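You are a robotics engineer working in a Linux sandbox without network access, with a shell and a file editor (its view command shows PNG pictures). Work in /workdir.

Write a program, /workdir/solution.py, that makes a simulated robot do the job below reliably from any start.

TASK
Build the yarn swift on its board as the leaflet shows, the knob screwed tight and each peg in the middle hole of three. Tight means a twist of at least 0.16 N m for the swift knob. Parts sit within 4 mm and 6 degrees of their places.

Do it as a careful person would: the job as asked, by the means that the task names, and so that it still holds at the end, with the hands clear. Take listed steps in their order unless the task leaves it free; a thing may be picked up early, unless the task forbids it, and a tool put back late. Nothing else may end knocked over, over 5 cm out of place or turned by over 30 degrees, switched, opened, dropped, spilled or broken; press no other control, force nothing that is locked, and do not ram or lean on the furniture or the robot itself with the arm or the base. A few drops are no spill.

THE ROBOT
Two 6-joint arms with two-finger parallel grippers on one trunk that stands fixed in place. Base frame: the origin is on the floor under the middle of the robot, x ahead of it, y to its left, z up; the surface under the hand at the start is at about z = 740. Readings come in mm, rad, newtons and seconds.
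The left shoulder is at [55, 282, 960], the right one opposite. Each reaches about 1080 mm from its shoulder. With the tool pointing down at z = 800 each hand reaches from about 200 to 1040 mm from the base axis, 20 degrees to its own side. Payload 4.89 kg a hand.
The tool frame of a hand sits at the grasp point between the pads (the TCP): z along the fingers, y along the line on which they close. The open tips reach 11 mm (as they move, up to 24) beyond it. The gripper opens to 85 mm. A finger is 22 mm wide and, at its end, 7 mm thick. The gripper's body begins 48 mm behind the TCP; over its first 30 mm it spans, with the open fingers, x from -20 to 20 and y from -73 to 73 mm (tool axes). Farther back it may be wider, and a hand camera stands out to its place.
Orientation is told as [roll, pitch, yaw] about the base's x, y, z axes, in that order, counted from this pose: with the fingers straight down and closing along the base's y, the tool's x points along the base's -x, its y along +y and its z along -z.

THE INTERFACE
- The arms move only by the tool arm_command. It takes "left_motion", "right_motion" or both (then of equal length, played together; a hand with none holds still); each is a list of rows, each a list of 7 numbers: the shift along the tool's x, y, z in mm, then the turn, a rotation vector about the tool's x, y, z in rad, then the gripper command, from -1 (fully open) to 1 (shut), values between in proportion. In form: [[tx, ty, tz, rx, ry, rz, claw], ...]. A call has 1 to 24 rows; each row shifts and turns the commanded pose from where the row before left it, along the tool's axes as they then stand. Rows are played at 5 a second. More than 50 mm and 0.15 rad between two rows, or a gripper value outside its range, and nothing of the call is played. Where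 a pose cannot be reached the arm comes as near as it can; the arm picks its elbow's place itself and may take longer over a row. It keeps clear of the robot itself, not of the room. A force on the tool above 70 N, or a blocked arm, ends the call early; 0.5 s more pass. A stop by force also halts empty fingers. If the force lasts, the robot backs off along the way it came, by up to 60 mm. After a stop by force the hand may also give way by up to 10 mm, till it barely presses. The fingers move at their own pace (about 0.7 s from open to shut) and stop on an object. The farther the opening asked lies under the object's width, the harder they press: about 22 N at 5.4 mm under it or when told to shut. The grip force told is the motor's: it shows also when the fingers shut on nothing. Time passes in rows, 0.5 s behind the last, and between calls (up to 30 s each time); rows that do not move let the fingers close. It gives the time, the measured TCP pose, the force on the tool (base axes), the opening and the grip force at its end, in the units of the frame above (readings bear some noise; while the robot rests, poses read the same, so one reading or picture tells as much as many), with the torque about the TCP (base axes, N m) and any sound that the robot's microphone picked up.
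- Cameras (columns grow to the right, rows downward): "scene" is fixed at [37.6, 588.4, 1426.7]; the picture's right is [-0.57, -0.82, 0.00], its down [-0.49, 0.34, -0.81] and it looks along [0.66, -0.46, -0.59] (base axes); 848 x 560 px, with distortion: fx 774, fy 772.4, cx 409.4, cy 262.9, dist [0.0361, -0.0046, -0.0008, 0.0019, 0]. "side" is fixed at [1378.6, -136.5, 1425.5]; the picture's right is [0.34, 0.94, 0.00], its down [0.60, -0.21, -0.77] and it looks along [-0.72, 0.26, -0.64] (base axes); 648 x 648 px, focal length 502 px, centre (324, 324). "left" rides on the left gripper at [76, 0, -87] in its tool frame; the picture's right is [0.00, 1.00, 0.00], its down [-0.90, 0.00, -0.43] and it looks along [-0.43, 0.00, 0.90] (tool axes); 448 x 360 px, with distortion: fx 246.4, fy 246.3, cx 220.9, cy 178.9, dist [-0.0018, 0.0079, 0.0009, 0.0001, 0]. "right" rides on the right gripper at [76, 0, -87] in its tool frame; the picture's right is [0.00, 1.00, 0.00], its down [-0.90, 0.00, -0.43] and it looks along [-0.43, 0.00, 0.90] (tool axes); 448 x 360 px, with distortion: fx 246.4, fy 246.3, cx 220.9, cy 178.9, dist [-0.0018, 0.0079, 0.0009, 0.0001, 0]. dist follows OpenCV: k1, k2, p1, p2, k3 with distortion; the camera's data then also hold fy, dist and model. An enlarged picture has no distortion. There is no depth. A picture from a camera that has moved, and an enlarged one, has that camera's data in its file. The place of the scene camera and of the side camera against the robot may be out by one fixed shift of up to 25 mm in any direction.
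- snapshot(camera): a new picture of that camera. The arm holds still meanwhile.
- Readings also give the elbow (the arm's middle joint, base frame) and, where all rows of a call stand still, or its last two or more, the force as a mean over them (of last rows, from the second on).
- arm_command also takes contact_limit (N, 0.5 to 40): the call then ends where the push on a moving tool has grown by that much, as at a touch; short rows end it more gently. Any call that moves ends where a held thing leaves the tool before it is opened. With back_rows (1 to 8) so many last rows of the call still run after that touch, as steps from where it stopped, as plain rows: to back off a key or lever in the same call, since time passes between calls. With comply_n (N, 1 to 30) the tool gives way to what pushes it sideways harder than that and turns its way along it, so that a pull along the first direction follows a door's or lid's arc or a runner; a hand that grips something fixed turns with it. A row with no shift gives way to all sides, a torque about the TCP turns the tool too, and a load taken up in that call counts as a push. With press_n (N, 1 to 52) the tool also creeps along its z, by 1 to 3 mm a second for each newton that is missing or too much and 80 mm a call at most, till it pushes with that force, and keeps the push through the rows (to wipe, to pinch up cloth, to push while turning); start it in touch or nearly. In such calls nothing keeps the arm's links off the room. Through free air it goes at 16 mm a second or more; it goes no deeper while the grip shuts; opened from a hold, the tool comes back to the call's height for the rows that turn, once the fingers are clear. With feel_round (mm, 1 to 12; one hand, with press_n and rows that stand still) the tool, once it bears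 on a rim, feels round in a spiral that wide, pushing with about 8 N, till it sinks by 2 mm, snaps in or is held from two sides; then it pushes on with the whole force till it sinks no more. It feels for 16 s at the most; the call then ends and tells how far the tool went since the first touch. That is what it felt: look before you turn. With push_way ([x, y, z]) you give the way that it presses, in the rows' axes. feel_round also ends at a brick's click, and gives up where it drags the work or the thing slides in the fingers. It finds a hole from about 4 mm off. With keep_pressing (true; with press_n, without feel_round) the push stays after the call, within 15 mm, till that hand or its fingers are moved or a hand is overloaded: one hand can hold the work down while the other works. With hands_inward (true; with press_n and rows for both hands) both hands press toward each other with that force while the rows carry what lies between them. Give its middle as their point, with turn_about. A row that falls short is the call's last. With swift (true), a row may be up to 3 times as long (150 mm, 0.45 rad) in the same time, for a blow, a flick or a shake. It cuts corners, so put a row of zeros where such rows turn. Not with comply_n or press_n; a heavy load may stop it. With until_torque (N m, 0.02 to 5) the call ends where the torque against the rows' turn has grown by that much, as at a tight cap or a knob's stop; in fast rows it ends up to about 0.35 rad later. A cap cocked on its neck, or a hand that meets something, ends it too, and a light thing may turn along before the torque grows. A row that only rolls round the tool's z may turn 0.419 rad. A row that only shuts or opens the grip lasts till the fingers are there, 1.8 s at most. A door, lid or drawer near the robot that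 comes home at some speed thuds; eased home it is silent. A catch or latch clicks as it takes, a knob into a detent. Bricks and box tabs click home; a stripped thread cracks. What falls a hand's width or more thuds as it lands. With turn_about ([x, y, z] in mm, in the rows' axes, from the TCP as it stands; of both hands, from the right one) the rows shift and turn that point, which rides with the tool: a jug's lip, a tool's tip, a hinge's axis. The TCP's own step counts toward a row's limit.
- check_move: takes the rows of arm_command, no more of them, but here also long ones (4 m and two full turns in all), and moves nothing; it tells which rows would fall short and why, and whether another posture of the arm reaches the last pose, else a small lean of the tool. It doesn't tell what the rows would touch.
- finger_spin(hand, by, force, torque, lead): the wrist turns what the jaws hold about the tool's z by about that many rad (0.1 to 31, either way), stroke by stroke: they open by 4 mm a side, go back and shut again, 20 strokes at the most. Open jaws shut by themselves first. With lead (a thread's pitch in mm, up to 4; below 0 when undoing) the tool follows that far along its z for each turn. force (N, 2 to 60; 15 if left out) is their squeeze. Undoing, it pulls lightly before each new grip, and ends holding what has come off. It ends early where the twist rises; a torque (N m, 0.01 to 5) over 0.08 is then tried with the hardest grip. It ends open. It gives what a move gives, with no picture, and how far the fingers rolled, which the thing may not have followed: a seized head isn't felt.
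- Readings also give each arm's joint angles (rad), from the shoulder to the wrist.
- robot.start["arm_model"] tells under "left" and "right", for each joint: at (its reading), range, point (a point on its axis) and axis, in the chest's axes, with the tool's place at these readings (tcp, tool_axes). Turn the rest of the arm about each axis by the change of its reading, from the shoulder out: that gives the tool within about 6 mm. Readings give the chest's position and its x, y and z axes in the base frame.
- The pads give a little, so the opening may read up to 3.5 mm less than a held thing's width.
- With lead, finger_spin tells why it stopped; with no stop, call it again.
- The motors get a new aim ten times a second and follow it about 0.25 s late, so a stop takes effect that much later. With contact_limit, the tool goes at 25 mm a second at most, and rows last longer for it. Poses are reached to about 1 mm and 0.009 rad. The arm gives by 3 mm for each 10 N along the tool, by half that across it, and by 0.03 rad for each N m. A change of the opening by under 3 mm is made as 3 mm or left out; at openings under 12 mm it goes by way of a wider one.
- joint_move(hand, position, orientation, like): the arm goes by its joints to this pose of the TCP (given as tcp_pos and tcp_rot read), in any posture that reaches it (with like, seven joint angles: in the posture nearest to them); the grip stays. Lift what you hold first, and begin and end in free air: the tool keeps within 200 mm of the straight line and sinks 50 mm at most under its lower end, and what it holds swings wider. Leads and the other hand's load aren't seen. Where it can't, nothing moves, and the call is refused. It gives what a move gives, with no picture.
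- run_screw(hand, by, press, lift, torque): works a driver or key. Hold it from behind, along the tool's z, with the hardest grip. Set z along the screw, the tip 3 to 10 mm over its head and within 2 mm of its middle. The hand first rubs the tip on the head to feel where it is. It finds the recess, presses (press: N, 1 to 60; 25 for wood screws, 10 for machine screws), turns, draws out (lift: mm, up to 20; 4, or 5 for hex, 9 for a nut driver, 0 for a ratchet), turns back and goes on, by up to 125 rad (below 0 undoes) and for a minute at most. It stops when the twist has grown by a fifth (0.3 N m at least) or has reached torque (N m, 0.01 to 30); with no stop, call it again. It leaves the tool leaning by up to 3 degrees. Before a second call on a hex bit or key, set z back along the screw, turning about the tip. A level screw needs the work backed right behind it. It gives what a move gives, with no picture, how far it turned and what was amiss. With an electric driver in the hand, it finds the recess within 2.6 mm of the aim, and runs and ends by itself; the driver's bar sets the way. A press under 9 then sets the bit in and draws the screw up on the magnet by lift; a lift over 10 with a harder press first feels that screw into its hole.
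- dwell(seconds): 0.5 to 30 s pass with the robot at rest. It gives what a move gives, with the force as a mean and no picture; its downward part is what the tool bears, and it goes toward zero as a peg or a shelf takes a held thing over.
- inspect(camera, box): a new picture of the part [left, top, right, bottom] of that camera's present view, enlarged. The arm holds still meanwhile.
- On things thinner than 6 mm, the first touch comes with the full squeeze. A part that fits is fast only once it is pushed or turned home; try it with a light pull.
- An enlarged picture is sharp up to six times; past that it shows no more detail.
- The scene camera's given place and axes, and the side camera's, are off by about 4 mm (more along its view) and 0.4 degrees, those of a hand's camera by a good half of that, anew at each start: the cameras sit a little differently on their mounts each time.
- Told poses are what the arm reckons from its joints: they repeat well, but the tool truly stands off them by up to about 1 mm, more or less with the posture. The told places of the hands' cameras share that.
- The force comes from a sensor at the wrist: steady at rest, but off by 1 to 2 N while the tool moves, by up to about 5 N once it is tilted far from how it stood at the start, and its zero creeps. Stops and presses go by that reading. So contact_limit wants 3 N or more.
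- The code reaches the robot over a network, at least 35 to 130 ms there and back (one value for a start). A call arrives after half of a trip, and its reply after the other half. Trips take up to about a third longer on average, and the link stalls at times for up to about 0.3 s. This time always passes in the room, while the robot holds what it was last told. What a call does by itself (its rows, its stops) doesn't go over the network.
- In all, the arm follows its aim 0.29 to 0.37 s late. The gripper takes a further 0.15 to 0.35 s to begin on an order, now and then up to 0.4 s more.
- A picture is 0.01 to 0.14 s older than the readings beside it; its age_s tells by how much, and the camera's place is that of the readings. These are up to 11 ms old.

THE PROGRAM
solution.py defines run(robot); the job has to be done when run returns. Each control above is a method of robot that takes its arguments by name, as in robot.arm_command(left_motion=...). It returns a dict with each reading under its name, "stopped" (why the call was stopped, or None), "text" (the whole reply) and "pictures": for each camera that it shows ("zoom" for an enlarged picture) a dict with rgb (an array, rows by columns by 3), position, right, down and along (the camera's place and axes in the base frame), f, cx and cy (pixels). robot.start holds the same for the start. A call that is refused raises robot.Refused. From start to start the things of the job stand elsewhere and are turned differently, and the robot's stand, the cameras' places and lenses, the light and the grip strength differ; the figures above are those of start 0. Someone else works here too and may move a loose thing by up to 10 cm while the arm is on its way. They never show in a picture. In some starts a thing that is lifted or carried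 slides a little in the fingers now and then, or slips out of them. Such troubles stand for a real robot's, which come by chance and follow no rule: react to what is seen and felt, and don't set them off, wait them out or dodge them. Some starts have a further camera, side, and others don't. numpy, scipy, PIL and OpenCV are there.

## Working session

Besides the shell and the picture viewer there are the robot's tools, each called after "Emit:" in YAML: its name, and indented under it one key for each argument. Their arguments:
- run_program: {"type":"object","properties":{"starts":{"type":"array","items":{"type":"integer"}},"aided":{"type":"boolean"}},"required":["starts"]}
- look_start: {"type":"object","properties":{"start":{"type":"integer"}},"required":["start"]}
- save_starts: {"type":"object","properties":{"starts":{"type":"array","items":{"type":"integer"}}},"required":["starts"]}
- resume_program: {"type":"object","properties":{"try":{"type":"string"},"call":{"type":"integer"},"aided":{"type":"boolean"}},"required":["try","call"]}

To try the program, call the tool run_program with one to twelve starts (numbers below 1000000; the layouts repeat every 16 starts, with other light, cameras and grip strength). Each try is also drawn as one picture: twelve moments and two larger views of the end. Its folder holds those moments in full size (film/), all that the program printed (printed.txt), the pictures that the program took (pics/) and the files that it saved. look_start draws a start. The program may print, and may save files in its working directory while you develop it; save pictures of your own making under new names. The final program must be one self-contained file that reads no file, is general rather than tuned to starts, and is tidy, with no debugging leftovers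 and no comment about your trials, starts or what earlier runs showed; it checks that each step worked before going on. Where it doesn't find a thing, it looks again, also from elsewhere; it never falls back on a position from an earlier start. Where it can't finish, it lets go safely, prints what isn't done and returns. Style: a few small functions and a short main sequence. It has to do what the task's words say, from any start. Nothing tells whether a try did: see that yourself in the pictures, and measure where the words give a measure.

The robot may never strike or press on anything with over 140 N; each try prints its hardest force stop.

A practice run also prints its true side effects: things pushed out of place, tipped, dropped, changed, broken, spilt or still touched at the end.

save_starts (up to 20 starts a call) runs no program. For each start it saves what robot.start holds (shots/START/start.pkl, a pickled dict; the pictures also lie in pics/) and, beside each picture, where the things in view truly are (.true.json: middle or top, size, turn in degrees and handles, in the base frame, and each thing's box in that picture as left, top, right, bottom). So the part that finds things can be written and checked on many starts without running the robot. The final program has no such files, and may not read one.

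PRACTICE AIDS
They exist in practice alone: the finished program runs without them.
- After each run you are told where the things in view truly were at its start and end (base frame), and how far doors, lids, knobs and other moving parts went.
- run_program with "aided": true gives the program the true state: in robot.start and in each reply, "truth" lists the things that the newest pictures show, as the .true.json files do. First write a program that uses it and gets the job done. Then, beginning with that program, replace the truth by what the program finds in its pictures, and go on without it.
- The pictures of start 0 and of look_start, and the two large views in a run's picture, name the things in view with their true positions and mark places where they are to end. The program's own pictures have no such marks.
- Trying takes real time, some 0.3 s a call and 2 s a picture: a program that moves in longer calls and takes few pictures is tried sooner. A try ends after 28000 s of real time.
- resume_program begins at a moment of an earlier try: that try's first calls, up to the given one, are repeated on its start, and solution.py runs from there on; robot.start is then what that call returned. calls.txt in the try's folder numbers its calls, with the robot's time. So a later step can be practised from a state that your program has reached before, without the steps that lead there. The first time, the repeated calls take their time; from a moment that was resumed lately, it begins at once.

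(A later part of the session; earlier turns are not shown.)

```bash
cd /workdir; cat src/d_hand.py src/e_bench.py
```

```text
# ---------------------------------------------------------------- the hands

OPEN = 85
WRIST_BALL = np.array([(x, y, -np.sqrt(46 ** 2 - x * x - y * y))
                       for x, y in itertools.product(range(-44, 45, 11), repeat=2) if np.hypot(x, y) < 46])


def camera_pose(picture):
    return frame(np.column_stack([picture[key] for key in ('right', 'down', 'along')]), picture['position'])


class Hand:
    """One arm with its gripper and camera. load is the kind of part it holds, at pose held in the tool."""

    def __init__(self, robot, name):
        self.robot, self.name, self.side = robot, name, 1 if name == 'left' else -1
        self.shoulder = np.add(robot.start['chest position'], robot.start['arm_model'][name]['point'][0])
        self.home = shift(450, 420 * self.side, 1100) @ turn(Y, 180)
        self.lens = robot.start['pictures'][name]
        self.note(robot.start)
        self.mount = self.told_mount = inverse(self.pose) @ camera_pose(self.lens)
        self.opening, self.load, self.held = OPEN, None, None

    def note(self, reply):
        rotation = Rotation.from_euler('xyz', reply[f'{self.name}_tcp_rot']).as_matrix()
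        self.pose = frame(rotation, reply[f'{self.name}_tcp_pos']) @ turn(Y, 180)
        self.width, self.twist = reply[f'{self.name}_gripper_width'], reply[f'{self.name}_moment'][2]

    def joints(self, position, pointing):
        """Where the three wrist joints stand, from the tool backward."""
        last = position - 242 * pointing
        dx, dy, _ = (last - self.shoulder).T
        heading = np.arctan2(dy, dx) + self.side * np.arcsin(134 / np.hypot(dx, dy))
        across = np.transpose([-np.sin(heading), np.cos(heading), 0 * heading])
        middle = last - 100 * unit(np.cross(pointing, across))
        return last, middle, middle + self.side * 134 * across

    def strain(self, poses):
        """How awkward each of these tool poses is for the arm; infinite where it can't take it."""
        x, y, z, position = np.moveaxis(poses[:, :3], 2, 0)
        last, middle, first = self.joints(position, z)
        stretch = np.linalg.norm(first - self.shoulder, axis=1)
        roll = np.degrees(np.arccos((x * unit(middle - last)).sum(1).clip(-1, 1)))
        askew = abs((z * unit(middle - first)).sum(1))
        cost = (stretch / 300 + np.maximum(stretch - 795, 0) / 15 + (roll / 150) ** 2
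                + angle(z, -Z) / 30 + 3 * abs(y[:, 2]))
        return np.where((stretch < 814.5) & (roll < 168) & (askew < 0.85), cost, np.inf)

    def posture(self, pose):
        """A tool pose as its place, the way it points and the roll of the last joint."""
        last, middle, _ = self.joints(pose[:3, 3], pose[:3, 2])
        x, y, _ = (middle - last) @ pose[:3, :3]
        return np.array([*pose[:3, 3], *pose[:3, 2], np.arctan2(-y, x)])

    def pose_in(self, posture):
        """The tool pose of a posture, drawn in toward the shoulder if it is out of reach."""
        position, z = posture[:3], unit(posture[3:6])
        for _ in range(4):
            last, middle, first = self.joints(position, z)
            excess = max(np.linalg.norm(first - self.shoulder) - 815.5, 0)
            position = position - excess * unit((first - self.shoulder) * (1, 1, 0))
        x = carry(turn(z, np.degrees(posture[6])), unit(middle - last))
        return frame(np.column_stack([x, np.cross(z, x), z]), position)

    def within_reach(self, pose):
        return self.pose_in(self.posture(pose))

    def line(self, start, end):
        """Tool poses from one posture to another."""
        span = np.linalg.norm((end - start) / (35, 35, 35, 0.12, 0.12, 0.12, 0.13))
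        return [self.pose_in(posture) for posture in np.linspace(start, end, int(span) + 2)]

    def body(self, pose, opening):
        """Points of the gripper, the wrist and the forearm's end, with the tool at pose."""
        last, middle, first = self.joints(pose[:3, 3], pose[:3, 2])
        chain = [last + 60 * pose[:3, 2], last, middle, first, first + 200 * unit(self.shoulder - first)]
        centres = np.vstack([np.linspace(a, b, 4) for a, b in itertools.pairwise(chain)])
        return np.vstack([carry(pose, gripper(round(opening))[1]), *(centres[:, None] + WRIST_BALL)])

    def play(self, poses, stride=40, **guard):
        """Take the tool through these poses. Tells whether it was stopped on the way."""
        rows, claw = [], 1 - 2 * self.opening / OPEN
        for start, end in itertools.pairwise([self.pose, *poses, poses[-1]]):
            step, spin = (inverse(start) @ end)[:3, 3], spin_of(inverse(start) @ end)
            count = int(max(np.linalg.norm(step) / stride, np.linalg.norm(spin) / 0.148)) + 1
            rows += [[*Rotation.from_rotvec(-spin * n / count).apply(step / count), *spin / count, claw]
                     for n in range(count)]
        for n in range(0, len(rows), 24):
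            reply = self.robot.arm_command(**{f'{self.name}_motion': np.array(rows[n:n + 24]).tolist()}, **guard)
            self.note(reply)
            if reply['stopped']:
                return True
        return False

    def move(self, *poses, stride=40):
        if self.play(poses, stride) or distance(self.pose, poses[-1]) > 12:
            raise Trouble(f'the {self.name} hand was stopped on its way')

    def glide(self, goal):
        self.move(*self.line(self.posture(self.pose), self.posture(goal))[1:])

    def lift(self, height):
        self.move(self.within_reach(shift(z=height) @ self.pose), stride=12)

    def jaws(self, opening):
        self.opening = opening
        self.play([self.pose])

    def burden(self):
        """The shape and pose of what the hand holds, as a list of one or none."""
        return [(self.load.solids, self.pose @ self.held)] if self.load else []

    def holding(self):
        self.play([self.pose])
        return self.load is not None and self.width > self.load.width / 3

    def look(self, points=None, screens=()):
        """A view through the hand's camera, enlarged to take in these points."""
        size = np.array(self.lens['rgb'].shape[1::-1])
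        at = np.array([0 * size, size]) if points is None else View(self.lens, self.pose @ self.mount).pixels(points)
        low, high = np.clip([at.min(0) - 8, at.max(0) + 8], 0, size)
        half = size / 2 * max(*(high - low) / size, 1 / 6)
        middle = np.clip((low + high) / 2, half, size - half)
        box = np.rint([*middle - half, *middle + half]).astype(int).tolist()
        picture = self.robot.inspect(camera=self.name, box=box)['pictures']['zoom']
        self.pose = camera_pose(picture) @ inverse(self.told_mount)
        return View(picture, self.pose @ self.mount, [(gripper(round(self.width))[0], self.pose), *screens])

    def calibrate(self):
        """Correct the camera's place on the hand by where it sees the open pads. Tells if it saw them."""
        view = self.look(carry(self.pose, np.vstack([solid.corners for solid in PADS])))
        view.screens = []
        guesses = [self.pose @ shift(*offset) for offset in itertools.product((-2, 2), (-2, 2), (-3, 0, 3))]
        pads, _ = best_fit(PADS, guesses, view, enough=0.97, reach=3, slack=(4, 4, 4, 0.2, 0.2, 0.2))
        pads, score = fit(PADS, pads, view, reach=1, slack=(3, 3, 3, 0.2, 0.2, 0.2))
        if score > 0.85:
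            self.mount = inverse(pads) @ view.camera
        return score > 0.85

# ---------------------------------------------------------------- the bench

WORK_AREA = shift(800, 0, 750)
VIEWPOINTS = [(x, y * s, z, yaw * s) for x, y, z, yaw in
              ((-175, 190, 440, 0), (-60, 260, 340, -70), (-110, 70, 300, 25)) for s in (1, -1)]
TABLE_EDGE = -255
MEETING_PLACE = shift(590, 0, 930)
KNOB_HOME = shift(z=67)
STAND_OFF = 45
HOVER = 14
LEANS = sorted({s * lean for s in (1, -1) for lean in (0, 5, 10, 15, 25, 35, 45, 65, 90, 115, 135, 140, 150)})


class Kind:
    """A sort of part. loose holds where they were seen, seats the places on the swift still to fill.

    entry is how far above its seat it first meets the swift. It is gripped across one of the widths
    at one of the spots, and can lie tipped over by one of the tilts.
    """

    def __init__(self, name, solids, seats, entry, widths, spots, tilts=(0,)):
        self.name, self.solids, self.entry, self.spots = name, solids, entry, spots
        self.seats, self.filled, self.loose = seats, [], []
        self.widths, self.width, self.opening, self.tilts = widths, widths[0], widths[0] + 13, tilts
        self.points = np.vstack([solid.points[::3] for solid in solids])
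        self.round = np.ptp(self.points[:, 0]) < 100
        rolls = [0] if self.round else sorted({s * tilt % 360 for tilt in tilts for s in (1, -1)})
        leans = [lean for lean in LEANS if abs(lean) < 50 + self.round * max(tilts)]
        depths = [13, 6, 3, 1] if self.round else [13, 6, 3, 1, -5]
        choices = list(itertools.product(spots, rolls, leans, depths))
        self.grips = np.array([shift(*spot) @ turn(X, roll) @ turn(Y, 180 + lean)
                               @ shift(z=depth - tip_length(self.width)) for spot, roll, lean, depth in choices])
        self.weakness = [6 / max(depth + 2, 0.2) + spots.index(spot) / 4 for spot, _, _, depth in choices]
        self.depths = np.array([depth for *_, depth in choices])

    def rests(self, step, tilts=()):
        """The poses in which it can lie on the origin, step degrees apart."""
        return [shift(z=-carry(turn(X, tilt), self.points)[:, 2].min()) @ turn(Z, yaw) @ turn(X, tilt)
                for tilt in (*self.tilts, *tilts)
                for yaw in range(0, 360 if tilt % 180 else 1 if self.round else 180, step)]

    def stances(self, pose):
        """The poses in which it looks the same as in this one, and offers the jaws a nearly level grip."""
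        if not self.round:
            return np.array([pose, pose @ turn(Z, 180)])
        pose = pose @ turn(Z, np.degrees(np.arctan2(pose[2, 1], pose[2, 0])))
        poses = np.array([pose @ turn(Z, spin) for spin in range(0, 360, 4 if abs(pose[2, 2]) > 0.8 else 15)])
        return poses[abs(poses[:, 2, 1]) < 0.6]

    def nearest_stance(self, pose, like):
        """The same place as pose, turned about the part's axis to be as near to like as it can."""
        if self.round:
            return moved_onto(pose, like, 2)
        return pose @ turn(Z, 0 if pose[:3, 0] @ like[:3, 0] > 0 else 180)


def parts_list():
    """The parts in the leaflet's order."""
    arm_spots = [(x, 0, 0) for x in (32, -32, 45, -45)]
    peg_seats = [turn(Z, yaw) @ shift(150, 0, 77.5) for yaw in (0, 90, -90, 180)]
    return [Kind('washer', WASHER, [shift(z=27)], 41, [40.3], [(0, 0, 0)]),
            Kind('pale arm', PALE_ARM, [shift(z=41) @ turn(Z, 90)], 31, [28, 18], arm_spots, (0, 90, 180)),
            Kind('dark arm', DARK_ARM, [shift(z=41)], 22, [28, 18], arm_spots, (0, 90, 180)),
            Kind('knob', KNOB, [shift(z=75)], 4, [31.4], [(0, 0, 5)], (0, 66, 90, 180)),
            Kind('peg', PEG, peg_seats, 16, [17.6], [(0, 0, 37)], (0, 89))]


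class Bench:
    """What is known of the scene: the board, the swift as built so far, the loose parts and the hands."""

    def __init__(self, robot):
        self.hands = [Hand(robot, 'left'), Hand(robot, 'right')]
        self.kinds, self.built = parts_list(), list(BASE)
        self.board = self.swift = WORK_AREA
        self.viewpoints, self.tried_grips = itertools.cycle(VIEWPOINTS), []

    def other(self, hand):
        return self.hands[hand is self.hands[0]]

    def screens(self):
        """What may hide a part from a camera."""
        return [(FIXTURES, self.board), (self.built, self.swift), *self.hands[0].burden(), *self.hands[1].burden()]

    def empty_seats(self):
        return [kind for kind in self.kinds for _ in kind.seats]

    def spin_to(self, heading):
        """How far the cross has to turn to stand at this heading on the board."""
        return (heading - heading_of(inverse(self.board) @ self.swift) + 90) % 180 - 90

    def build_in(self, kind, pose):
        """Count the part at pose as a piece of the swift from now on."""
        seat = kind.seats.pop(0)
        kind.filled.append(seat)
        kind.loose = [other for other in kind.loose if distance(other, pose) > 20]
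        if not kind.round:
            self.swift = self.swift @ turn(Z, (heading_of(pose) - heading_of(self.swift @ seat) + 90) % 180 - 90)
        seat = KNOB_HOME if kind.solids is KNOB else seat
        self.built += [Solid(carry(seat, solid.corners), solid.tint, solid.hollow) for solid in kind.solids]

    def relief(self, *more, margin=2, but=None):
        loose = [(kind.solids, pose) for kind in self.kinds for pose in kind.loose if pose is not but]
        things = [(SLAB + FIXTURES + LEAFLET_ROOM, self.board), (self.built, self.swift), *loose, *more]
        return Relief(things, self.board[2, 3] - BOARD_THICKNESS, margin)

    def ground(self):
        """The relief of what a loose part can lie on, and of the room that the leaflet takes."""
        return Relief([(SLAB + BASE[:1] + LEAFLET_ROOM[1:], self.board)], self.board[2, 3] - BOARD_THICKNESS, 0)

    def route(self, hand, goal):
        """The lowest way up, across and down to goal that keeps clear of everything."""
        def room(relief, pose):
            load = carry(pose @ hand.held, hand.load.points) if hand.load else np.empty((0, 3))
            return relief.headroom(np.vstack([hand.body(pose, max(hand.width, hand.opening)), load]))

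        tight, wide = (self.relief(*self.other(hand).burden(), margin=margin) for margin in (2, 20))
        start, end = hand.posture(hand.pose), hand.posture(hand.within_reach(goal))
        for height in min(start[2], end[2]) + np.arange(0, 400, 20):
            above = [np.array([*posture[:2], max(posture[2], height), *posture[3:]]) for posture in (start, end)]
            up, across, down = hand.line(start, above[0]), hand.line(*above), hand.line(end, above[1])
            if (all(room(wide, pose) > 15 for pose in across) and
                    all(room(tight, pose) > min(room(tight, leg[0]), 3) - 1 for leg in (up, down) for pose in leg)):
                return up[1:] + across + down[::-1]
        raise Trouble(f'there is no clear way for the {hand.name} hand')

    def travel(self, hand, goal):
        """Take one hand to goal, with the other out of its way unless it holds something."""
        other = self.other(hand)
        if not other.load and distance(other.pose, other.home) > 30:
            other.move(*self.route(other, other.home))
        hand.move(*self.route(hand, goal), stride=18 if hand.load else 40)

    def look_from(self, x, y, z, yaw):
        """Take the nearer hand, open, to this place over the board."""
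        hand = self.hands[int(y < 0)]
        self.travel(hand, self.board @ shift(x, y, z) @ turn(Z, yaw) @ turn(Y, 170))
        hand.jaws(OPEN)
        return hand

    def next_viewpoint(self):
        return self.look_from(*next(self.viewpoints))

    def visit(self, pose):
        """Take a hand to where a part at pose lies close before its camera and across the picture."""
        pose = inverse(self.board) @ pose
        try:
            return self.look_from(*pose[:2, 3], 220, heading_of(pose) % 180 - 90)
        except Trouble:
            return self.next_viewpoint()


# ---------------------------------------------------------------- choosing a grip

Plan = collections.namedtuple('Plan', 'cost hand grip start goal')


def cheapest(plans):
    return min((plan for plan in plans if plan.cost < np.inf), key=lambda plan: plan.cost, default=None)


def effort(hand, tools, kind):
    """The strain of gripping at each tool pose, with the way in and the way out."""
    ways = tools, tools @ shift(z=-STAND_OFF), shift(z=kind.entry + HOVER) @ tools
    return np.max([hand.strain(poses) for poses in ways], axis=0)


def holds(bench, kind, pose, choices, but=None):
    """For each (hand, grip number) that can hold a part at pose: its cost and the part's stance.

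    A grip like one that was tried before costs more.
    """
    tight, wide = (bench.relief(margin=margin, but=but) for margin in (4, 10))
    itself, cloud = Relief([(kind.solids, pose)], 0), gripper(round(kind.opening))[1]
    closing, backed = shift(z=tip_length(kind.width) - tip_length(kind.opening)), shift(z=-STAND_OFF)
    stances, ways = kind.stances(pose), {}
    for hand, number in choices:
        tools, best = stances @ kind.grips[number], np.inf
        costs = effort(hand, tools, kind) + sum(3 * np.exp(-(((tools - tried) / (1, 1, 1, 25)) ** 2).sum((1, 2)))
                                                for tried in bench.tried_grips)
        for n in np.argsort(costs):
            if costs[n] >= best:
                break
            around = carry(tools[n] @ closing, cloud)
            if min(tight.headroom(around), itself.headroom(around[cloud[:, 2] < -45])) > 1.5:
                body = np.vstack([hand.body(tools[n] @ offset, kind.opening) for offset in (closing, backed)])
                cost = costs[n] + max(-wide.headroom(body), 0) / 15
                if cost < best and tight.headroom(body) > 1.5:
                    best, ways[hand, number] = cost, (cost, stances[n])
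    return ways


def transfers(kind, here, there):
    """The plans that take a part from one place to another in a single grip."""
    return [Plan(here[way][0] + there[way][0] + kind.weakness[way[1]], way[0], kind.grips[way[1]],
                 here[way][1], there[way][1]) for way in here if way in there]


def free_places(bench, kind, but=None):
    """Poses on the board in which a part could be set down, with room for the fingers if possible."""
    spots = [(-120, 0), (-180, 0), (-140, 150), (-140, -150), (70, 170), (70, -170)]
    rests = kind.rests(45, tilts=[100] if kind.solids is KNOB else [])
    poses = [bench.board @ shift(*spot) @ rest for spot in spots for rest in rests]
    for relief in (bench.relief(margin=margin, but=but) for margin in (14, 2)):
        places = [pose for pose in poses if relief.headroom(carry(pose, kind.points)) > -1]
        if places:
            return places
    raise Trouble(f'there is no room for the {kind.name}')


def roll_of(grip):
    """How far round an arm a grip comes from: 0 from its top, 180 from its underside."""
    return abs(np.degrees(np.arctan2(grip[1, 2], -grip[2, 2])))


def detours(bench, kind, part, seat):
    """The plans that take a part to where it can be gripped better.

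    Those for an arm that has rolled over have no goal: it has to change hands.
    """
    here = holds(bench, kind, part, itertools.product(bench.hands, range(len(kind.grips))), part)
    if not kind.round and part[2, 2] < 0.7:
        return [plan._replace(goal=None) for plan in transfers(kind, here, here)
                if choose_meeting(bench, kind, plan.hand, plan.grip)]
    plans = []
    for place in free_places(bench, kind, part) if here else []:
        there = transfers(kind, here, holds(bench, kind, place, here, part))
        onward = there and transfers(kind, holds(bench, kind, place, seat, part), seat)
        rest = min((plan.cost for plan in onward), default=30 + angle(place[:3, 2], Z))
        plans += [plan._replace(cost=plan.cost + rest) for plan in there]
    return plans


def choose(bench, kind):
    """The best plan, if any, to take a loose part to the next seat, in one grip if that can be done."""
    sighted = [(hand, n) for hand in bench.hands for n, grip in enumerate(kind.grips)
               if angle(grip[:3, 2], -Z) < 50 and np.hypot(*(grip @ hand.mount)[:2, 3]) > 40]
    seats = [holds(bench, kind, bench.swift @ kind.seats[0], sighted, part) for part in kind.loose]
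    plans = [plan for part, seat in zip(kind.loose, seats)
             for plan in transfers(kind, holds(bench, kind, part, seat, part), seat)]
    return cheapest(plans or detours(bench, kind, kind.loose[0], seats[0]))


def choose_meeting(bench, kind, giver, given):
    """The plan, if any, by which the other hand takes an arm over, a quarter turn nearer to its top."""
    taker, across = bench.other(giver), MEETING_PLACE @ turn(Z, 90 * giver.side * np.sign(given[0, 3]))
    grips = [grip for grip in kind.grips[kind.depths == 6]
             if abs(grip[0, 2]) < 0.01 and 70 < roll_of(given) - roll_of(grip) < 110]
    plans = [Plan(effort(giver, pose @ given[None], kind)[0] + effort(taker, stance @ grip[None], kind)[0],
                  taker, grip, stance, pose)
             for pose in (across @ turn(X, roll) for roll in (45, 135, 225, 315))
             for stance, grip in itertools.product(kind.stances(pose), grips)
             if (stance @ grip)[1, 3] * taker.side > 40 and max((stance @ grip)[2, 2], (pose @ given)[2, 2]) < 0]
    return cheapest(plans)


def choose_slide(bench, kind, pose):
    """The shift that takes a part to where it leaves the jaws the most room."""
    def overlap(relief, points):
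        return np.maximum((relief.under(points) - points)[:, 2] - 3, 0).mean()

    reliefs = [bench.relief(margin=margin, but=pose) for margin in (0, 10, 20)]
    tools = np.vstack(kind.stances(pose)[::8, None] @ kind.grips[kind.depths == 6])
    jaws = [carry(tool, gripper(round(kind.opening))[1]) for tool in tools if tool[2, 2] < tools[:, 2, 2].min() + 0.01]
    points, rolling, slides = carry(pose, kind.points), np.cross(pose[:3, 2], Z) * kind.round, []
    for way in (carry(turn(Z, heading), X) for heading in range(0, 360, 15)):
        for step in np.outer(range(6, 61, 3), way):
            ahead = carry(inverse(bench.board), pose[:3, 3] + step)[0]
            if (overlap(reliefs[0], points + step) > overlap(reliefs[0], points) + 0.05
                    or ahead < TABLE_EDGE + 8 or abs(step @ rolling) > 16):
                break
            crowding = min(sum(overlap(relief, cloud + step) for relief in reliefs) for cloud in jaws)
            slides.append((20 * crowding + np.linalg.norm(step) / 100 + abs(ahead + 130) / 80, step))
    if not slides:
        raise Trouble(f'the {kind.name} is hemmed in')
    return min(slides, key=lambda slide: slide[0])[1]


def choose_touch(bench, kind, pose, step):
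    """The hand and tool pose that set the shut fingertips on a part, with room to slide it by step."""
    others = bench.relief(but=pose)
    spots = np.vstack([np.multiply(kind.spots[:2], share) for share in (1, 0.3, -0.6)])
    tops = Relief([(kind.solids, pose)], 0).under(carry(pose, spots))
    tools = np.array([shift(*top) @ turn(Z, yaw) @ turn(Y, 180 + lean) @ shift(z=-tip_length(0))
                      for top in tops for yaw in range(0, 360, 15) for lean in (0, 20, -20, 40, -40)])
    ways = [(cost, hand, tool) for hand in bench.hands
            for cost, tool in zip(effort(hand, tools, kind) + effort(hand, shift(*step) @ tools, kind), tools)]
    for cost, hand, tool in sorted(ways, key=lambda way: way[0]):
        if cost < np.inf and all(others.headroom(hand.body(end @ tool, 0)) > 0 for end in (shift(), shift(*step))):
            return hand, tool
    raise Trouble(f'the {kind.name} lies where no hand can get at it')
```

```bash
cd /workdir; cat src/f_find.py src/g_steps.py
```

```text
# ---------------------------------------------------------------- finding things

SURE, LIKELY, POSSIBLE = 0.87, 0.7, 0.42
LOOSELY = dict(reach=10, slack=(8, 8, 25, 15, 15, 15))


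def grid(xs, ys, step):
    return np.mgrid[slice(*xs, step), slice(*ys, step), 0:1].reshape(3, -1).T


def nudged(pose, *steps):
    """The pose itself, and then the same shifted by each step to all four sides."""
    return [pose] + [shift(*step * way) @ pose for step in steps for way in (X, Y, -X, -Y)]


def levelled(pose, height):
    return shift(*pose[:2, 3], height) @ turn(Z, heading_of(pose))


def calibrate(bench):
    """Measure where each camera sits on its hand; elsewhere, if the pads don't show from here."""
    for _ in VIEWPOINTS:
        if all(hand.mount is not hand.told_mount or hand.calibrate() for hand in bench.hands):
            return
        bench.next_viewpoint()
    raise Trouble('a camera does not show its pads')


def find_board(bench):
    """Find the base among the board's fixtures, from afar and then from close by."""
    shape, hand = BASE + FIXTURES, bench.next_viewpoint()
    view = hand.look()
    results = search(shape, [turn(Z, yaw) for yaw in range(-30, 31, 5)],
                     carry(WORK_AREA, grid((-300, 300), (-350, 350), 4)), view)
    guesses = [pose for _, pose in sorted(results, key=lambda result: -result[0])[:6]]
    board, score = best_fit(shape, guesses, view, reach=12, slack=(15, 15, 10, 0.3, 0.3, 5))
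    if score < 0.6:
        raise Trouble('the board is not seen')
    bench.board = bench.swift = levelled(board, board[2, 3])
    hand = bench.hands[int(board[1, 3] < 0)]
    bench.travel(hand, bench.board @ shift(-30, 0, 135) @ turn(Y, 180))
    base, score = fit(shape, bench.board, hand.look(), reach=8, slack=(6, 6, 6, 0.3, 0.3, 0.3))
    if score < 0.6:
        raise Trouble('the base is not between its stops')
    bench.board = bench.swift = levelled(base, base[2, 3])


def sight_swift(bench, view, spread):
    """Bring the swift's pose up to date; its cross may have spun by spread either way."""
    level = levelled(bench.swift, bench.board[2, 3])
    guesses = [level @ turn(Z, yaw) for yaw in sorted(range(-spread, spread + 1, 3), key=abs)]
    pose, score = best_fit(bench.built, guesses, view, enough=0.8, reach=4, slack=(1, 1, 0.7, 0.7, 0.7, 3))
    if score < 0.55:
        raise Trouble('the swift does not look as it should')
    bench.swift = pose


def sight(bench, hand, kind, pose, rolls=()):
    """Where a part that should be at pose truly is, seen from close by."""
    view = hand.look(carry(pose, kind.points), bench.screens())
    guesses = nudged(pose, 6) + [pose @ turn(X, roll) for roll in rolls]
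    pose, score = best_fit(kind.solids, guesses, view, enough=0.8, reach=5, slack=(5, 5, 1, 2, 2, 3))
    if score < 0.45:
        raise Trouble(f'the {kind.name} is not where it should be')
    return pose


def look_alikes(pose, eye):
    """Poses of an arm that put its two ends in the same places of the picture as this one."""
    near, far = carry(pose, [-ARM_END, ARM_END]) - eye
    ends = [(near, far * ratio) for ratio in (1, 0.95, 1.05, 0.9, 1.11, 0.85, 1.18)]
    return [frame((swing(pose[:3, 0], b - a) @ pose)[:3, :3], eye + (a + b) * ARM_END[0] / np.linalg.norm(b - a))
            for a, b in ends]


def notch_shows(kind, pose, view):
    """How much an arm looks unlike plain wood where this pose has its notch open to the camera."""
    up, total = 1 if kind.solids is PALE_ARM else -1, 0
    for y, z, normal in [*((y, 9, Z) for y in (-10, -8.5, 8.5, 10)), (14, 5, Y), (-14, 5, -Y)]:
        line = carry(pose, [(x, y, z * up) for x in range(-24, 25, 2)])
        facing = pose[:3, :3] @ (normal * (1, 1, up)) @ unit(view.eye - line[12])
        if facing > 0 and view.shows(line).all():
            colours = np.log(view.read(view.rgb, line[None])[0] + 6)
            odd = [abs(colours[5:20] - beside.mean(0)).mean(1).max() for beside in (colours[:4], colours[-4:])]
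            total += facing * (min(*odd, 0.55) - 0.25)
    return total


def fit_round(kind, hints, view):
    """The pose and score of a round part near the hints; it may lie on something else."""
    flat = best_fit(kind.solids, hints, view, enough=0.97, reach=7, slack=(8, 8, 1, 5, 5, 5))
    if flat[1] > 0.95:
        return flat
    free = best_fit(kind.solids, [flat[0], *hints], view, enough=0.95, axes=view.camera[:3, :3], **LOOSELY)
    return free if free[1] > flat[1] + 0.05 else flat


def fit_arm(kind, hints, view):
    """The pose, to the nearest face, and score of an arm near the hints; it may have rolled over or lean."""
    def evidence(result):
        return (result[1] - 0.5) * outline(kind.solids, result[0], view.eye, view.shows)[3].sum()

    rolled = [shift(z=5 * (roll % 180 > 0)) @ hint @ turn(X, roll) for hint in hints[:4] for roll in (0, 90, 270)]
    best = max((fit(kind.solids, guess, view, reach=7, slack=(8, 8, 1, 1, 1, 5)) for guess in rolled), key=evidence)
    wood = view.read(view.rgb, carry(best[0], np.linspace(-ARM_END, ARM_END, 30)[None]))
    if kind.solids[0].tint != max('pale', 'dark', key=lambda tint: likeness(wood, tint).mean()):
        return best[0], 0.0
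    for stage in range(3):
        pose, score = best
        if score > 0.92 and abs(pose[2, 2]) > 0.9 or not shows_enough(kind, pose, view):
            break
        guesses = [pose @ shift(x) for x in (-40, -20, 20, 40)] if stage == 1 else look_alikes(pose, view.eye)
        free = max((fit(kind.solids, guess @ turn(X, roll), view, axes=view.camera[:3, :3], **LOOSELY)
                    for guess in guesses for roll in (0, 90, 180, 270)), key=evidence)
        best = free if evidence(free) > 1.1 * evidence(best) else best
    pose, score = best
    pose = max(pose, pose @ turn(X, 180), key=lambda pose: notch_shows(kind, pose, view) + 0.05 * pose[2, 2])
    return pose @ turn(X, 45 - (np.degrees(np.arctan2(pose[2, 1], pose[2, 2])) + 45) % 90), score


def shows_enough(kind, pose, view):
    seen, whole = (len(outline(kind.solids, pose, view.eye, shows)[0]) for shows in (view.shows, None))
    return seen > whole / 2 and (kind.round or view.shows(carry(pose, [ARM_END, -ARM_END]) + 9 * Z).all())


def examine(bench, hand, kind, hints):
    """A part's pose from an enlarged picture, and a score for how far that can be trusted."""
    view = hand.look(np.vstack([carry(pose, kind.points) for pose in hints]), bench.screens())
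    pose, score = (fit_round if kind.round else fit_arm)(kind, hints, view)
    points = carry(pose, kind.points)
    clearance = points[:, 2].min() - bench.ground().under(points)[:, 2].min()
    if any(angle(pose[:3, 3] - view.eye, (bench.swift @ seat)[:3, 3] - view.eye) < 1.5 for seat in kind.filled):
        return pose, 0.0
    return pose, score * (1 if -6 < clearance < 85 and shows_enough(kind, pose, view) else LIKELY)


def distinct(sightings, least):
    """The poses of the sightings that score this much, the best first and no part twice."""
    poses = []
    for pose, score in sorted(sightings, key=lambda sighting: -sighting[1]):
        if score > least and all(distance(pose, other) > 12 for other in poses):
            poses.append(pose)
    return poses


def spot(bench, hand, view, kind, sightings):
    """Add to the sightings the parts of this kind that the view seems to show."""
    ground = bench.ground().under(carry(bench.board, grid((-340, 340), (-500, 500), 3)))
    rests = kind.rests(24) if kind.round else [rest for rest in kind.rests(3) if rest[2, 2] > 0.5]
    results = search(kind.solids, rests, ground[ground[:, 2] < bench.board[2, 3] + 50], view)
    hints = [pose for pose in kind.loose if view.shows(pose[None, :3, 3]).all()]
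    hints += [pose for score, pose in sorted(results, key=lambda result: -result[0]) if score > 0.15]
    if kind is bench.empty_seats()[0]:
        hints.insert(0, bench.swift @ kind.seats[0])
    tried = distinct(sightings, SURE)
    for hint in hints:
        sure = len(distinct(sightings, SURE))
        if sure >= len(kind.seats) or len(tried) > sure + 3:
            break
        if all(distance(hint, pose) > 2 * kind.width for pose in tried):
            tried.append(hint)
            near = [pose for pose in hints if distance(hint, pose) < 2 * kind.width]
            sightings.append(examine(bench, hand, kind, near[:18]))


def survey(bench):
    """Look from one place after another, and closer where in doubt, till every loose part has been seen."""
    sightings, doubts, visited = {kind: [] for kind in bench.empty_seats()}, [], []

    def missing():
        return [kind for kind in sightings if len(distinct(sightings[kind], SURE)) < len(kind.seats)]

    for _ in range(2 * len(VIEWPOINTS)):
        visited += doubts[:1]
        hand = bench.visit(doubts[0]) if doubts else bench.next_viewpoint()
        view = hand.look(None, bench.screens())
        if not bench.kinds[1].seats and not doubts:
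            sight_swift(bench, view, 90)
            view.screens[1:] = bench.screens()
        for kind in missing():
            spot(bench, hand, view, kind, sightings[kind])
        if not missing():
            break
        doubts = [pose for kind in missing() for pose in distinct(sightings[kind], POSSIBLE)[:len(kind.seats)]
                  if all(distance(pose, other) > 30 for other in visited + distinct(sightings[kind], SURE))]
    for kind in sightings:
        kind.loose = distinct(sightings[kind], LIKELY)[:len(kind.seats)]

# ---------------------------------------------------------------- handling parts

PRESS = 8
SNUG, TIGHT = 0.1, 0.22
LAST_BIT = 32


def swivel(pose, centre, degrees):
    """Poses that take the tool round an upright axis."""
    return [shift(*centre) @ turn(Z, part) @ shift(*-centre) @ pose
            for part in np.linspace(0, degrees, int(abs(degrees) / 8.2) + 2)[1:]]


def squeeze(hand, kind):
    hand.jaws(0)
    if not min(kind.widths) - 3 < hand.width < kind.width + 6:
        hand.jaws(kind.opening)
        raise Trouble(f'the jaws missed the {kind.name}')


def release(hand, opening):
    hand.jaws(opening)
    hand.load = None
    hand.glide(hand.pose @ shift(z=-STAND_OFF))


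def reach(bench, hand, kind, stance, grip):
    """Look at a part from just behind the grip, and bring the open jaws round it. Gives its pose."""
    hand.jaws(kind.opening)
    bench.travel(hand, stance @ grip @ shift(z=-STAND_OFF))
    seen = sight(bench, hand, kind, stance, () if kind.round else (20, -20, 40, -40))
    stance = moved_onto(seen, stance, 2 if kind.round else 0)
    hand.glide(stance @ grip @ shift(z=-STAND_OFF + 15))
    if hand.play([stance @ grip], stride=5, contact_limit=6):
        if distance(hand.pose, stance @ grip) > 3:
            raise Trouble(f'the fingers met something on their way to the {kind.name}')
        hand.move(shift(z=1.5) @ hand.pose)
    return stance


def take(bench, kind, plan):
    """Grip a part, and lift it unless it comes from the other hand."""
    hand, giver = plan.hand, bench.other(plan.hand)
    bench.tried_grips.append(plan.start @ plan.grip)
    stance = reach(bench, hand, kind, plan.start, plan.grip)
    squeeze(hand, kind)
    kind.loose = [pose for pose in kind.loose if distance(pose, plan.start) > 1]
    hand.load, hand.held = kind, inverse(plan.grip)
    hand.held[[0, 2], 3] = (inverse(hand.pose) @ stance)[[0, 2], 3]
    if giver.load:
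        release(giver, kind.opening)
    else:
        hand.lift(kind.entry + HOVER)
    if abs(hand.width - kind.widths[0 if abs(plan.grip[1, 1]) > 0.5 else 1]) > 2.5:
        raise Trouble(f'the {kind.name} is not held squarely')


def sight_load(hand, view):
    """Bring the held part's pose in the fingers up to date."""
    held, kind = hand.pose @ hand.held, hand.load
    guesses = [shift(z=-slide) @ hand.pose @ turn(Y, pitch) @ hand.held
               for slide in (0, 5, 10) for pitch in (0, 6, -6, 14, -14)]
    held, score = best_fit(kind.solids, guesses, view, enough=0.75, reach=3, slack=(2, 0.3, 2, 0.5, 2, 0.5),
                           axes=hand.pose[:3, :3])
    if score < 0.5:
        raise Trouble(f'the {kind.name} is not seen in the fingers')
    hand.held = inverse(hand.pose) @ held


def aim(bench, hand):
    """Look at the held part and the swift. Gives the tool pose that puts the one in its seat on the other."""
    kind = hand.load
    seat = (bench.swift @ kind.seats[0])[:3, 3]
    around = carry(bench.swift, np.vstack([solid.points for solid in bench.built]))
    around = around[np.linalg.norm(around - seat, axis=1) < 90]
    view = hand.look(np.vstack([around, carry(hand.pose @ hand.held, kind.points)]), bench.screens())
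    sight_load(hand, view)
    view.screens[1:] = bench.screens()
    sight_swift(bench, view, 12)
    seat = levelled(bench.swift @ kind.seats[0], (bench.swift @ kind.seats[0])[2, 3])
    return kind.nearest_stance(seat, hand.pose @ hand.held) @ inverse(hand.held)


def line_up(bench, hand):
    """Bring the held part to just over its seat. Gives the tool's height with the part in the seat."""
    kind = hand.load
    for share in (1, 0.6, 0.6, 0.6):
        seated = aim(bench, hand)
        over, foot = shift(z=kind.entry + 3) @ seated, carry(hand.held, kind.points[:, 2].min() * Z)
        gap = carry(over, foot) - carry(hand.pose, foot)
        if np.degrees(np.linalg.norm(spin_of(inverse(hand.pose) @ over))) > 0.8:
            hand.move(over, stride=8)
        elif np.linalg.norm(gap * (1, 1, 0.2)) > 0.5:
            hand.move(shift(*share * gap) @ hand.pose, stride=8)
        else:
            break
    return seated[2, 3]


def insert(bench, hand):
    """Lower the held part into its seat, stirring it lightly where it catches, and see that it went in."""
    height = line_up(bench, hand)
    for radius in (0, 0.7, 1.2, 1.8):
        if radius:
            circle = [carry(turn(Z, way), (radius, 0, -0.5)) for way in range(0, 361, 45)]
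            hand.move(*(shift(*step) @ hand.pose for step in [*circle, (0, 0, -0.5)]))
        hand.play([shift(z=height + 0.3 - hand.pose[2, 3]) @ hand.pose], stride=2, contact_limit=5)
        if hand.pose[2, 3] < height + 2.5:
            break
    if distance(hand.pose, aim(bench, hand)) > 3.5:
        raise Trouble(f'the {hand.load.name} did not go in')


def put(bench, hand, goal):
    """Take the held part to its seat, put it in and let go."""
    kind = hand.load
    hover = shift(z=kind.entry + HOVER) @ goal @ inverse(hand.held)
    bench.travel(hand, hover)
    for tries_left in (3, 2, 1, 0):
        try:
            insert(bench, hand)
            break
        except Trouble:
            if not tries_left or not hand.holding():
                raise
            hand.lift(hover[2, 3] - hand.pose[2, 3])
    release(hand, kind.opening)
    kind.loose.append(sight(bench, hand, kind, bench.swift @ kind.seats[0]))


def set_down(bench, hand, goal):
    """Lower the held part to a free place till it touches, and let go."""
    kind = hand.load
    bench.travel(hand, shift(z=HOVER) @ goal @ inverse(hand.held))
    hand.play([shift(z=-HOVER - 1) @ hand.pose], stride=2, contact_limit=4)
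    release(hand, kind.opening)
    kind.loose.append(goal)


def put_aside(bench, hand):
    kind = hand.load
    places = np.vstack([kind.stances(place) for place in free_places(bench, kind)])
    set_down(bench, hand, places[effort(hand, places @ inverse(hand.held), kind).argmin()])


def turn_over(bench, kind, plan):
    """Pass the held arm from hand to hand till it is held from its top, and set it down."""
    while meeting := choose_meeting(bench, kind, plan.hand, plan.grip):
        bench.travel(plan.hand, meeting.goal @ plan.grip)
        take(bench, kind, meeting)
        plan = meeting
    put_aside(bench, plan.hand)


def drag(bench, kind, pose):
    """Press the shut fingertips lightly on a part that can't be gripped, and slide it into the open."""
    step = choose_slide(bench, kind, pose)
    hand, tool = choose_touch(bench, kind, pose, step)
    hand.jaws(0)
    bench.travel(hand, shift(z=HOVER) @ tool)
    if hand.play([shift(z=-HOVER) @ tool], stride=2, contact_limit=4):
        hand.play([shift(*step) @ hand.pose], stride=3, press_n=5, push_way=(-hand.pose[2, :3]).tolist())
    hand.lift(2 * HOVER)
    hand.jaws(kind.opening)


def turn_cross(bench, heading=0):
    """Spin the cross till it stands at this heading on the board."""
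    cross = Kind('cross', bench.built, [], 0, [28], [(80, 0, 41), (-80, 0, 41)])
    for _ in range(8):
        hand = bench.next_viewpoint()
        sight_swift(bench, hand.look(carry(bench.swift, cross.points), bench.screens()), 90)
        spin = np.clip(bench.spin_to(heading), -25, 25)
        if abs(spin) < (4 if heading else 0.7):
            return
        ways = holds(bench, cross, bench.swift, itertools.product(bench.hands, range(len(cross.grips))))
        if not ways:
            break
        (hand, number), (_, stance) = min(ways.items(), key=lambda way: way[1][0] + cross.weakness[way[0][1]])
        stance = reach(bench, hand, cross, stance, cross.grips[number])
        squeeze(hand, cross)
        hand.move(*swivel(hand.pose, stance[:3, 3], spin), stride=3)
        bench.swift = bench.swift @ turn(Z, spin)
        release(hand, cross.opening)
    raise Trouble('the cross does not stand as it should')


def make_room(bench, kind):
    """Get at a part that is not seen or can't be gripped: spin the cross off it, or else slide it out."""
    x, y, _ = carry(inverse(bench.board), kind.loose[0][:3, 3]) if kind.loose else X
    heading = np.degrees(np.arctan2(y, x)) % 90 - 45
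    if bench.kinds[2].filled and np.hypot(x, y) < 290 and abs(bench.spin_to(heading)) > 8:
        turn_cross(bench, heading)
    elif kind.loose:
        drag(bench, kind, kind.loose[0])
    else:
        raise Trouble(f'no {kind.name} is seen')


def best_stroke(bench, kind, pose):
    """The hand, grip and first stance from which the knob can be turned farthest, and how far that is."""
    stances = np.array([pose @ turn(Z, -spin) for spin in range(0, 720, 6)])
    relief, strokes = bench.relief(), []
    for hand, grip in itertools.product(bench.hands, kind.grips[kind.depths == 13]):
        if angle(grip[:3, 2], -Z) < 30:
            costs = effort(hand, stances @ grip, kind)
            free = [cost < np.inf and relief.headroom(hand.body(tool, kind.opening)) > 2
                    for tool, cost in zip(stances @ grip, costs)]
            runs = [list(run) for clear, run in itertools.groupby(range(len(free)), free.__getitem__) if clear]
            strokes += [(len(run) - 10 * costs[run].mean(), hand, grip, stances[run[0]], 6 * len(run) - 6)
                        for run in runs if len(run) > 10]
    if not strokes:
        raise Trouble('no hand can turn the knob')
    return max(strokes, key=lambda stroke: stroke[0])[1:]


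def wind(hand, centre, span):
    """Turn the gripped knob by span at most: briskly while it runs free, then bit by bit. Tells if it is tight."""
    slack = hand.twist
    hand.move(*swivel(hand.pose, centre, -4))
    if hand.twist - slack < SNUG:
        if hand.play(swivel(hand.pose, centre, LAST_BIT - span), until_torque=SNUG):
            hand.move(shift(z=-PRESS) @ hand.pose, stride=3)
        elif hand.twist - slack < SNUG:
            return False
    for _ in range(4, LAST_BIT, 4):
        before = hand.twist
        hand.move(*swivel(hand.pose, centre, -4))
        if min(before, hand.twist) - slack > TIGHT:
            return True
    return False


def tighten(bench, kind):
    """Screw the knob down till it is tight, pressing the base to the board so that it can't turn along."""
    hand, grip, stance, span = best_stroke(bench, kind, bench.swift @ KNOB_HOME)
    rise = kind.loose[0][2, 3] - stance[2, 3]
    knob = reach(bench, hand, kind, shift(z=rise) @ stance, shift(z=-rise) @ grip)
    start = hand.pose
    for _ in range(3600 // (span - LAST_BIT)):
        squeeze(hand, kind)
        hand.move(shift(z=-PRESS) @ hand.pose, stride=3)
        tight = wind(hand, knob[:3, 3], span)
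        hand.move(shift(z=PRESS - 1) @ hand.pose, stride=3)
        if tight:
            release(hand, kind.opening)
            return sight(bench, hand, kind, bench.swift @ KNOB_HOME)
        hand.jaws(kind.opening)
        hand.glide(start)
    raise Trouble('the knob does not get tight')


def is_seated(bench, kind, pose):
    seat = bench.swift @ kind.seats[0]
    x, y, z = pose[:3, 3] - seat[:3, 3]
    sunk = seat[2, 3] - (bench.swift @ KNOB_HOME)[2, 3] if kind.solids is KNOB else 0
    return np.hypot(x, y) < 5 and -4 - sunk < z < 4 and angle(pose[:3, 2], Z) < 8


def install(bench, kind):
    """Get one part of this kind into the next empty seat, by way of the board if it lies awkwardly."""
    for _ in range(6):
        for pose in kind.loose:
            if is_seated(bench, kind, pose):
                return bench.build_in(kind, tighten(bench, kind) if kind.solids is KNOB else pose)
        plan = kind.loose and choose(bench, kind)
        if not plan:
            make_room(bench, kind)
        else:
            take(bench, kind, plan)
            if plan.goal is None:
                turn_over(bench, kind, plan)
            elif not is_seated(bench, kind, plan.goal):
                set_down(bench, plan.hand, plan.goal)
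            else:
                put(bench, plan.hand, plan.goal)
                continue
        survey(bench)
    raise Trouble(f'the {kind.name} is not in its place')


# ---------------------------------------------------------------- the job

def free_hands(bench):
    """Draw empty hands back, and set down what a hand still holds."""
    for hand in bench.hands:
        if not hand.holding() and distance(hand.pose, hand.home) > 30:
            release(hand, hand.opening or hand.width + 16)
    for hand in bench.hands:
        if hand.load:
            hand.lift(hand.load.entry + HOVER)
            put_aside(bench, hand)


def park(bench):
    free_hands(bench)
    for hand in bench.hands:
        bench.travel(hand, hand.home)


def persist(bench, step, *args):
    """Do a step; after a mishap free the hands, look round afresh and try again."""
    for attempt in range(8):
        try:
            if attempt:
                free_hands(bench)
                if args:
                    survey(bench)
            return step(bench, *args)
        except (Trouble, bench.hands[0].robot.Refused) as trouble:
            print(f'Mishap: {trouble}.')
    raise Trouble('too many mishaps')


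def run(robot):
    bench = Bench(robot)
    try:
        for step in (calibrate, find_board, survey):
            persist(bench, step)
        for kind in bench.empty_seats():
            persist(bench, install, kind)
        persist(bench, turn_cross)
        print('The yarn swift is built.')
    except Trouble:
        print('Not done:', ', '.join(kind.name for kind in bench.empty_seats()) or 'squaring the cross')
    with contextlib.suppress(Trouble):
        persist(bench, park)
```

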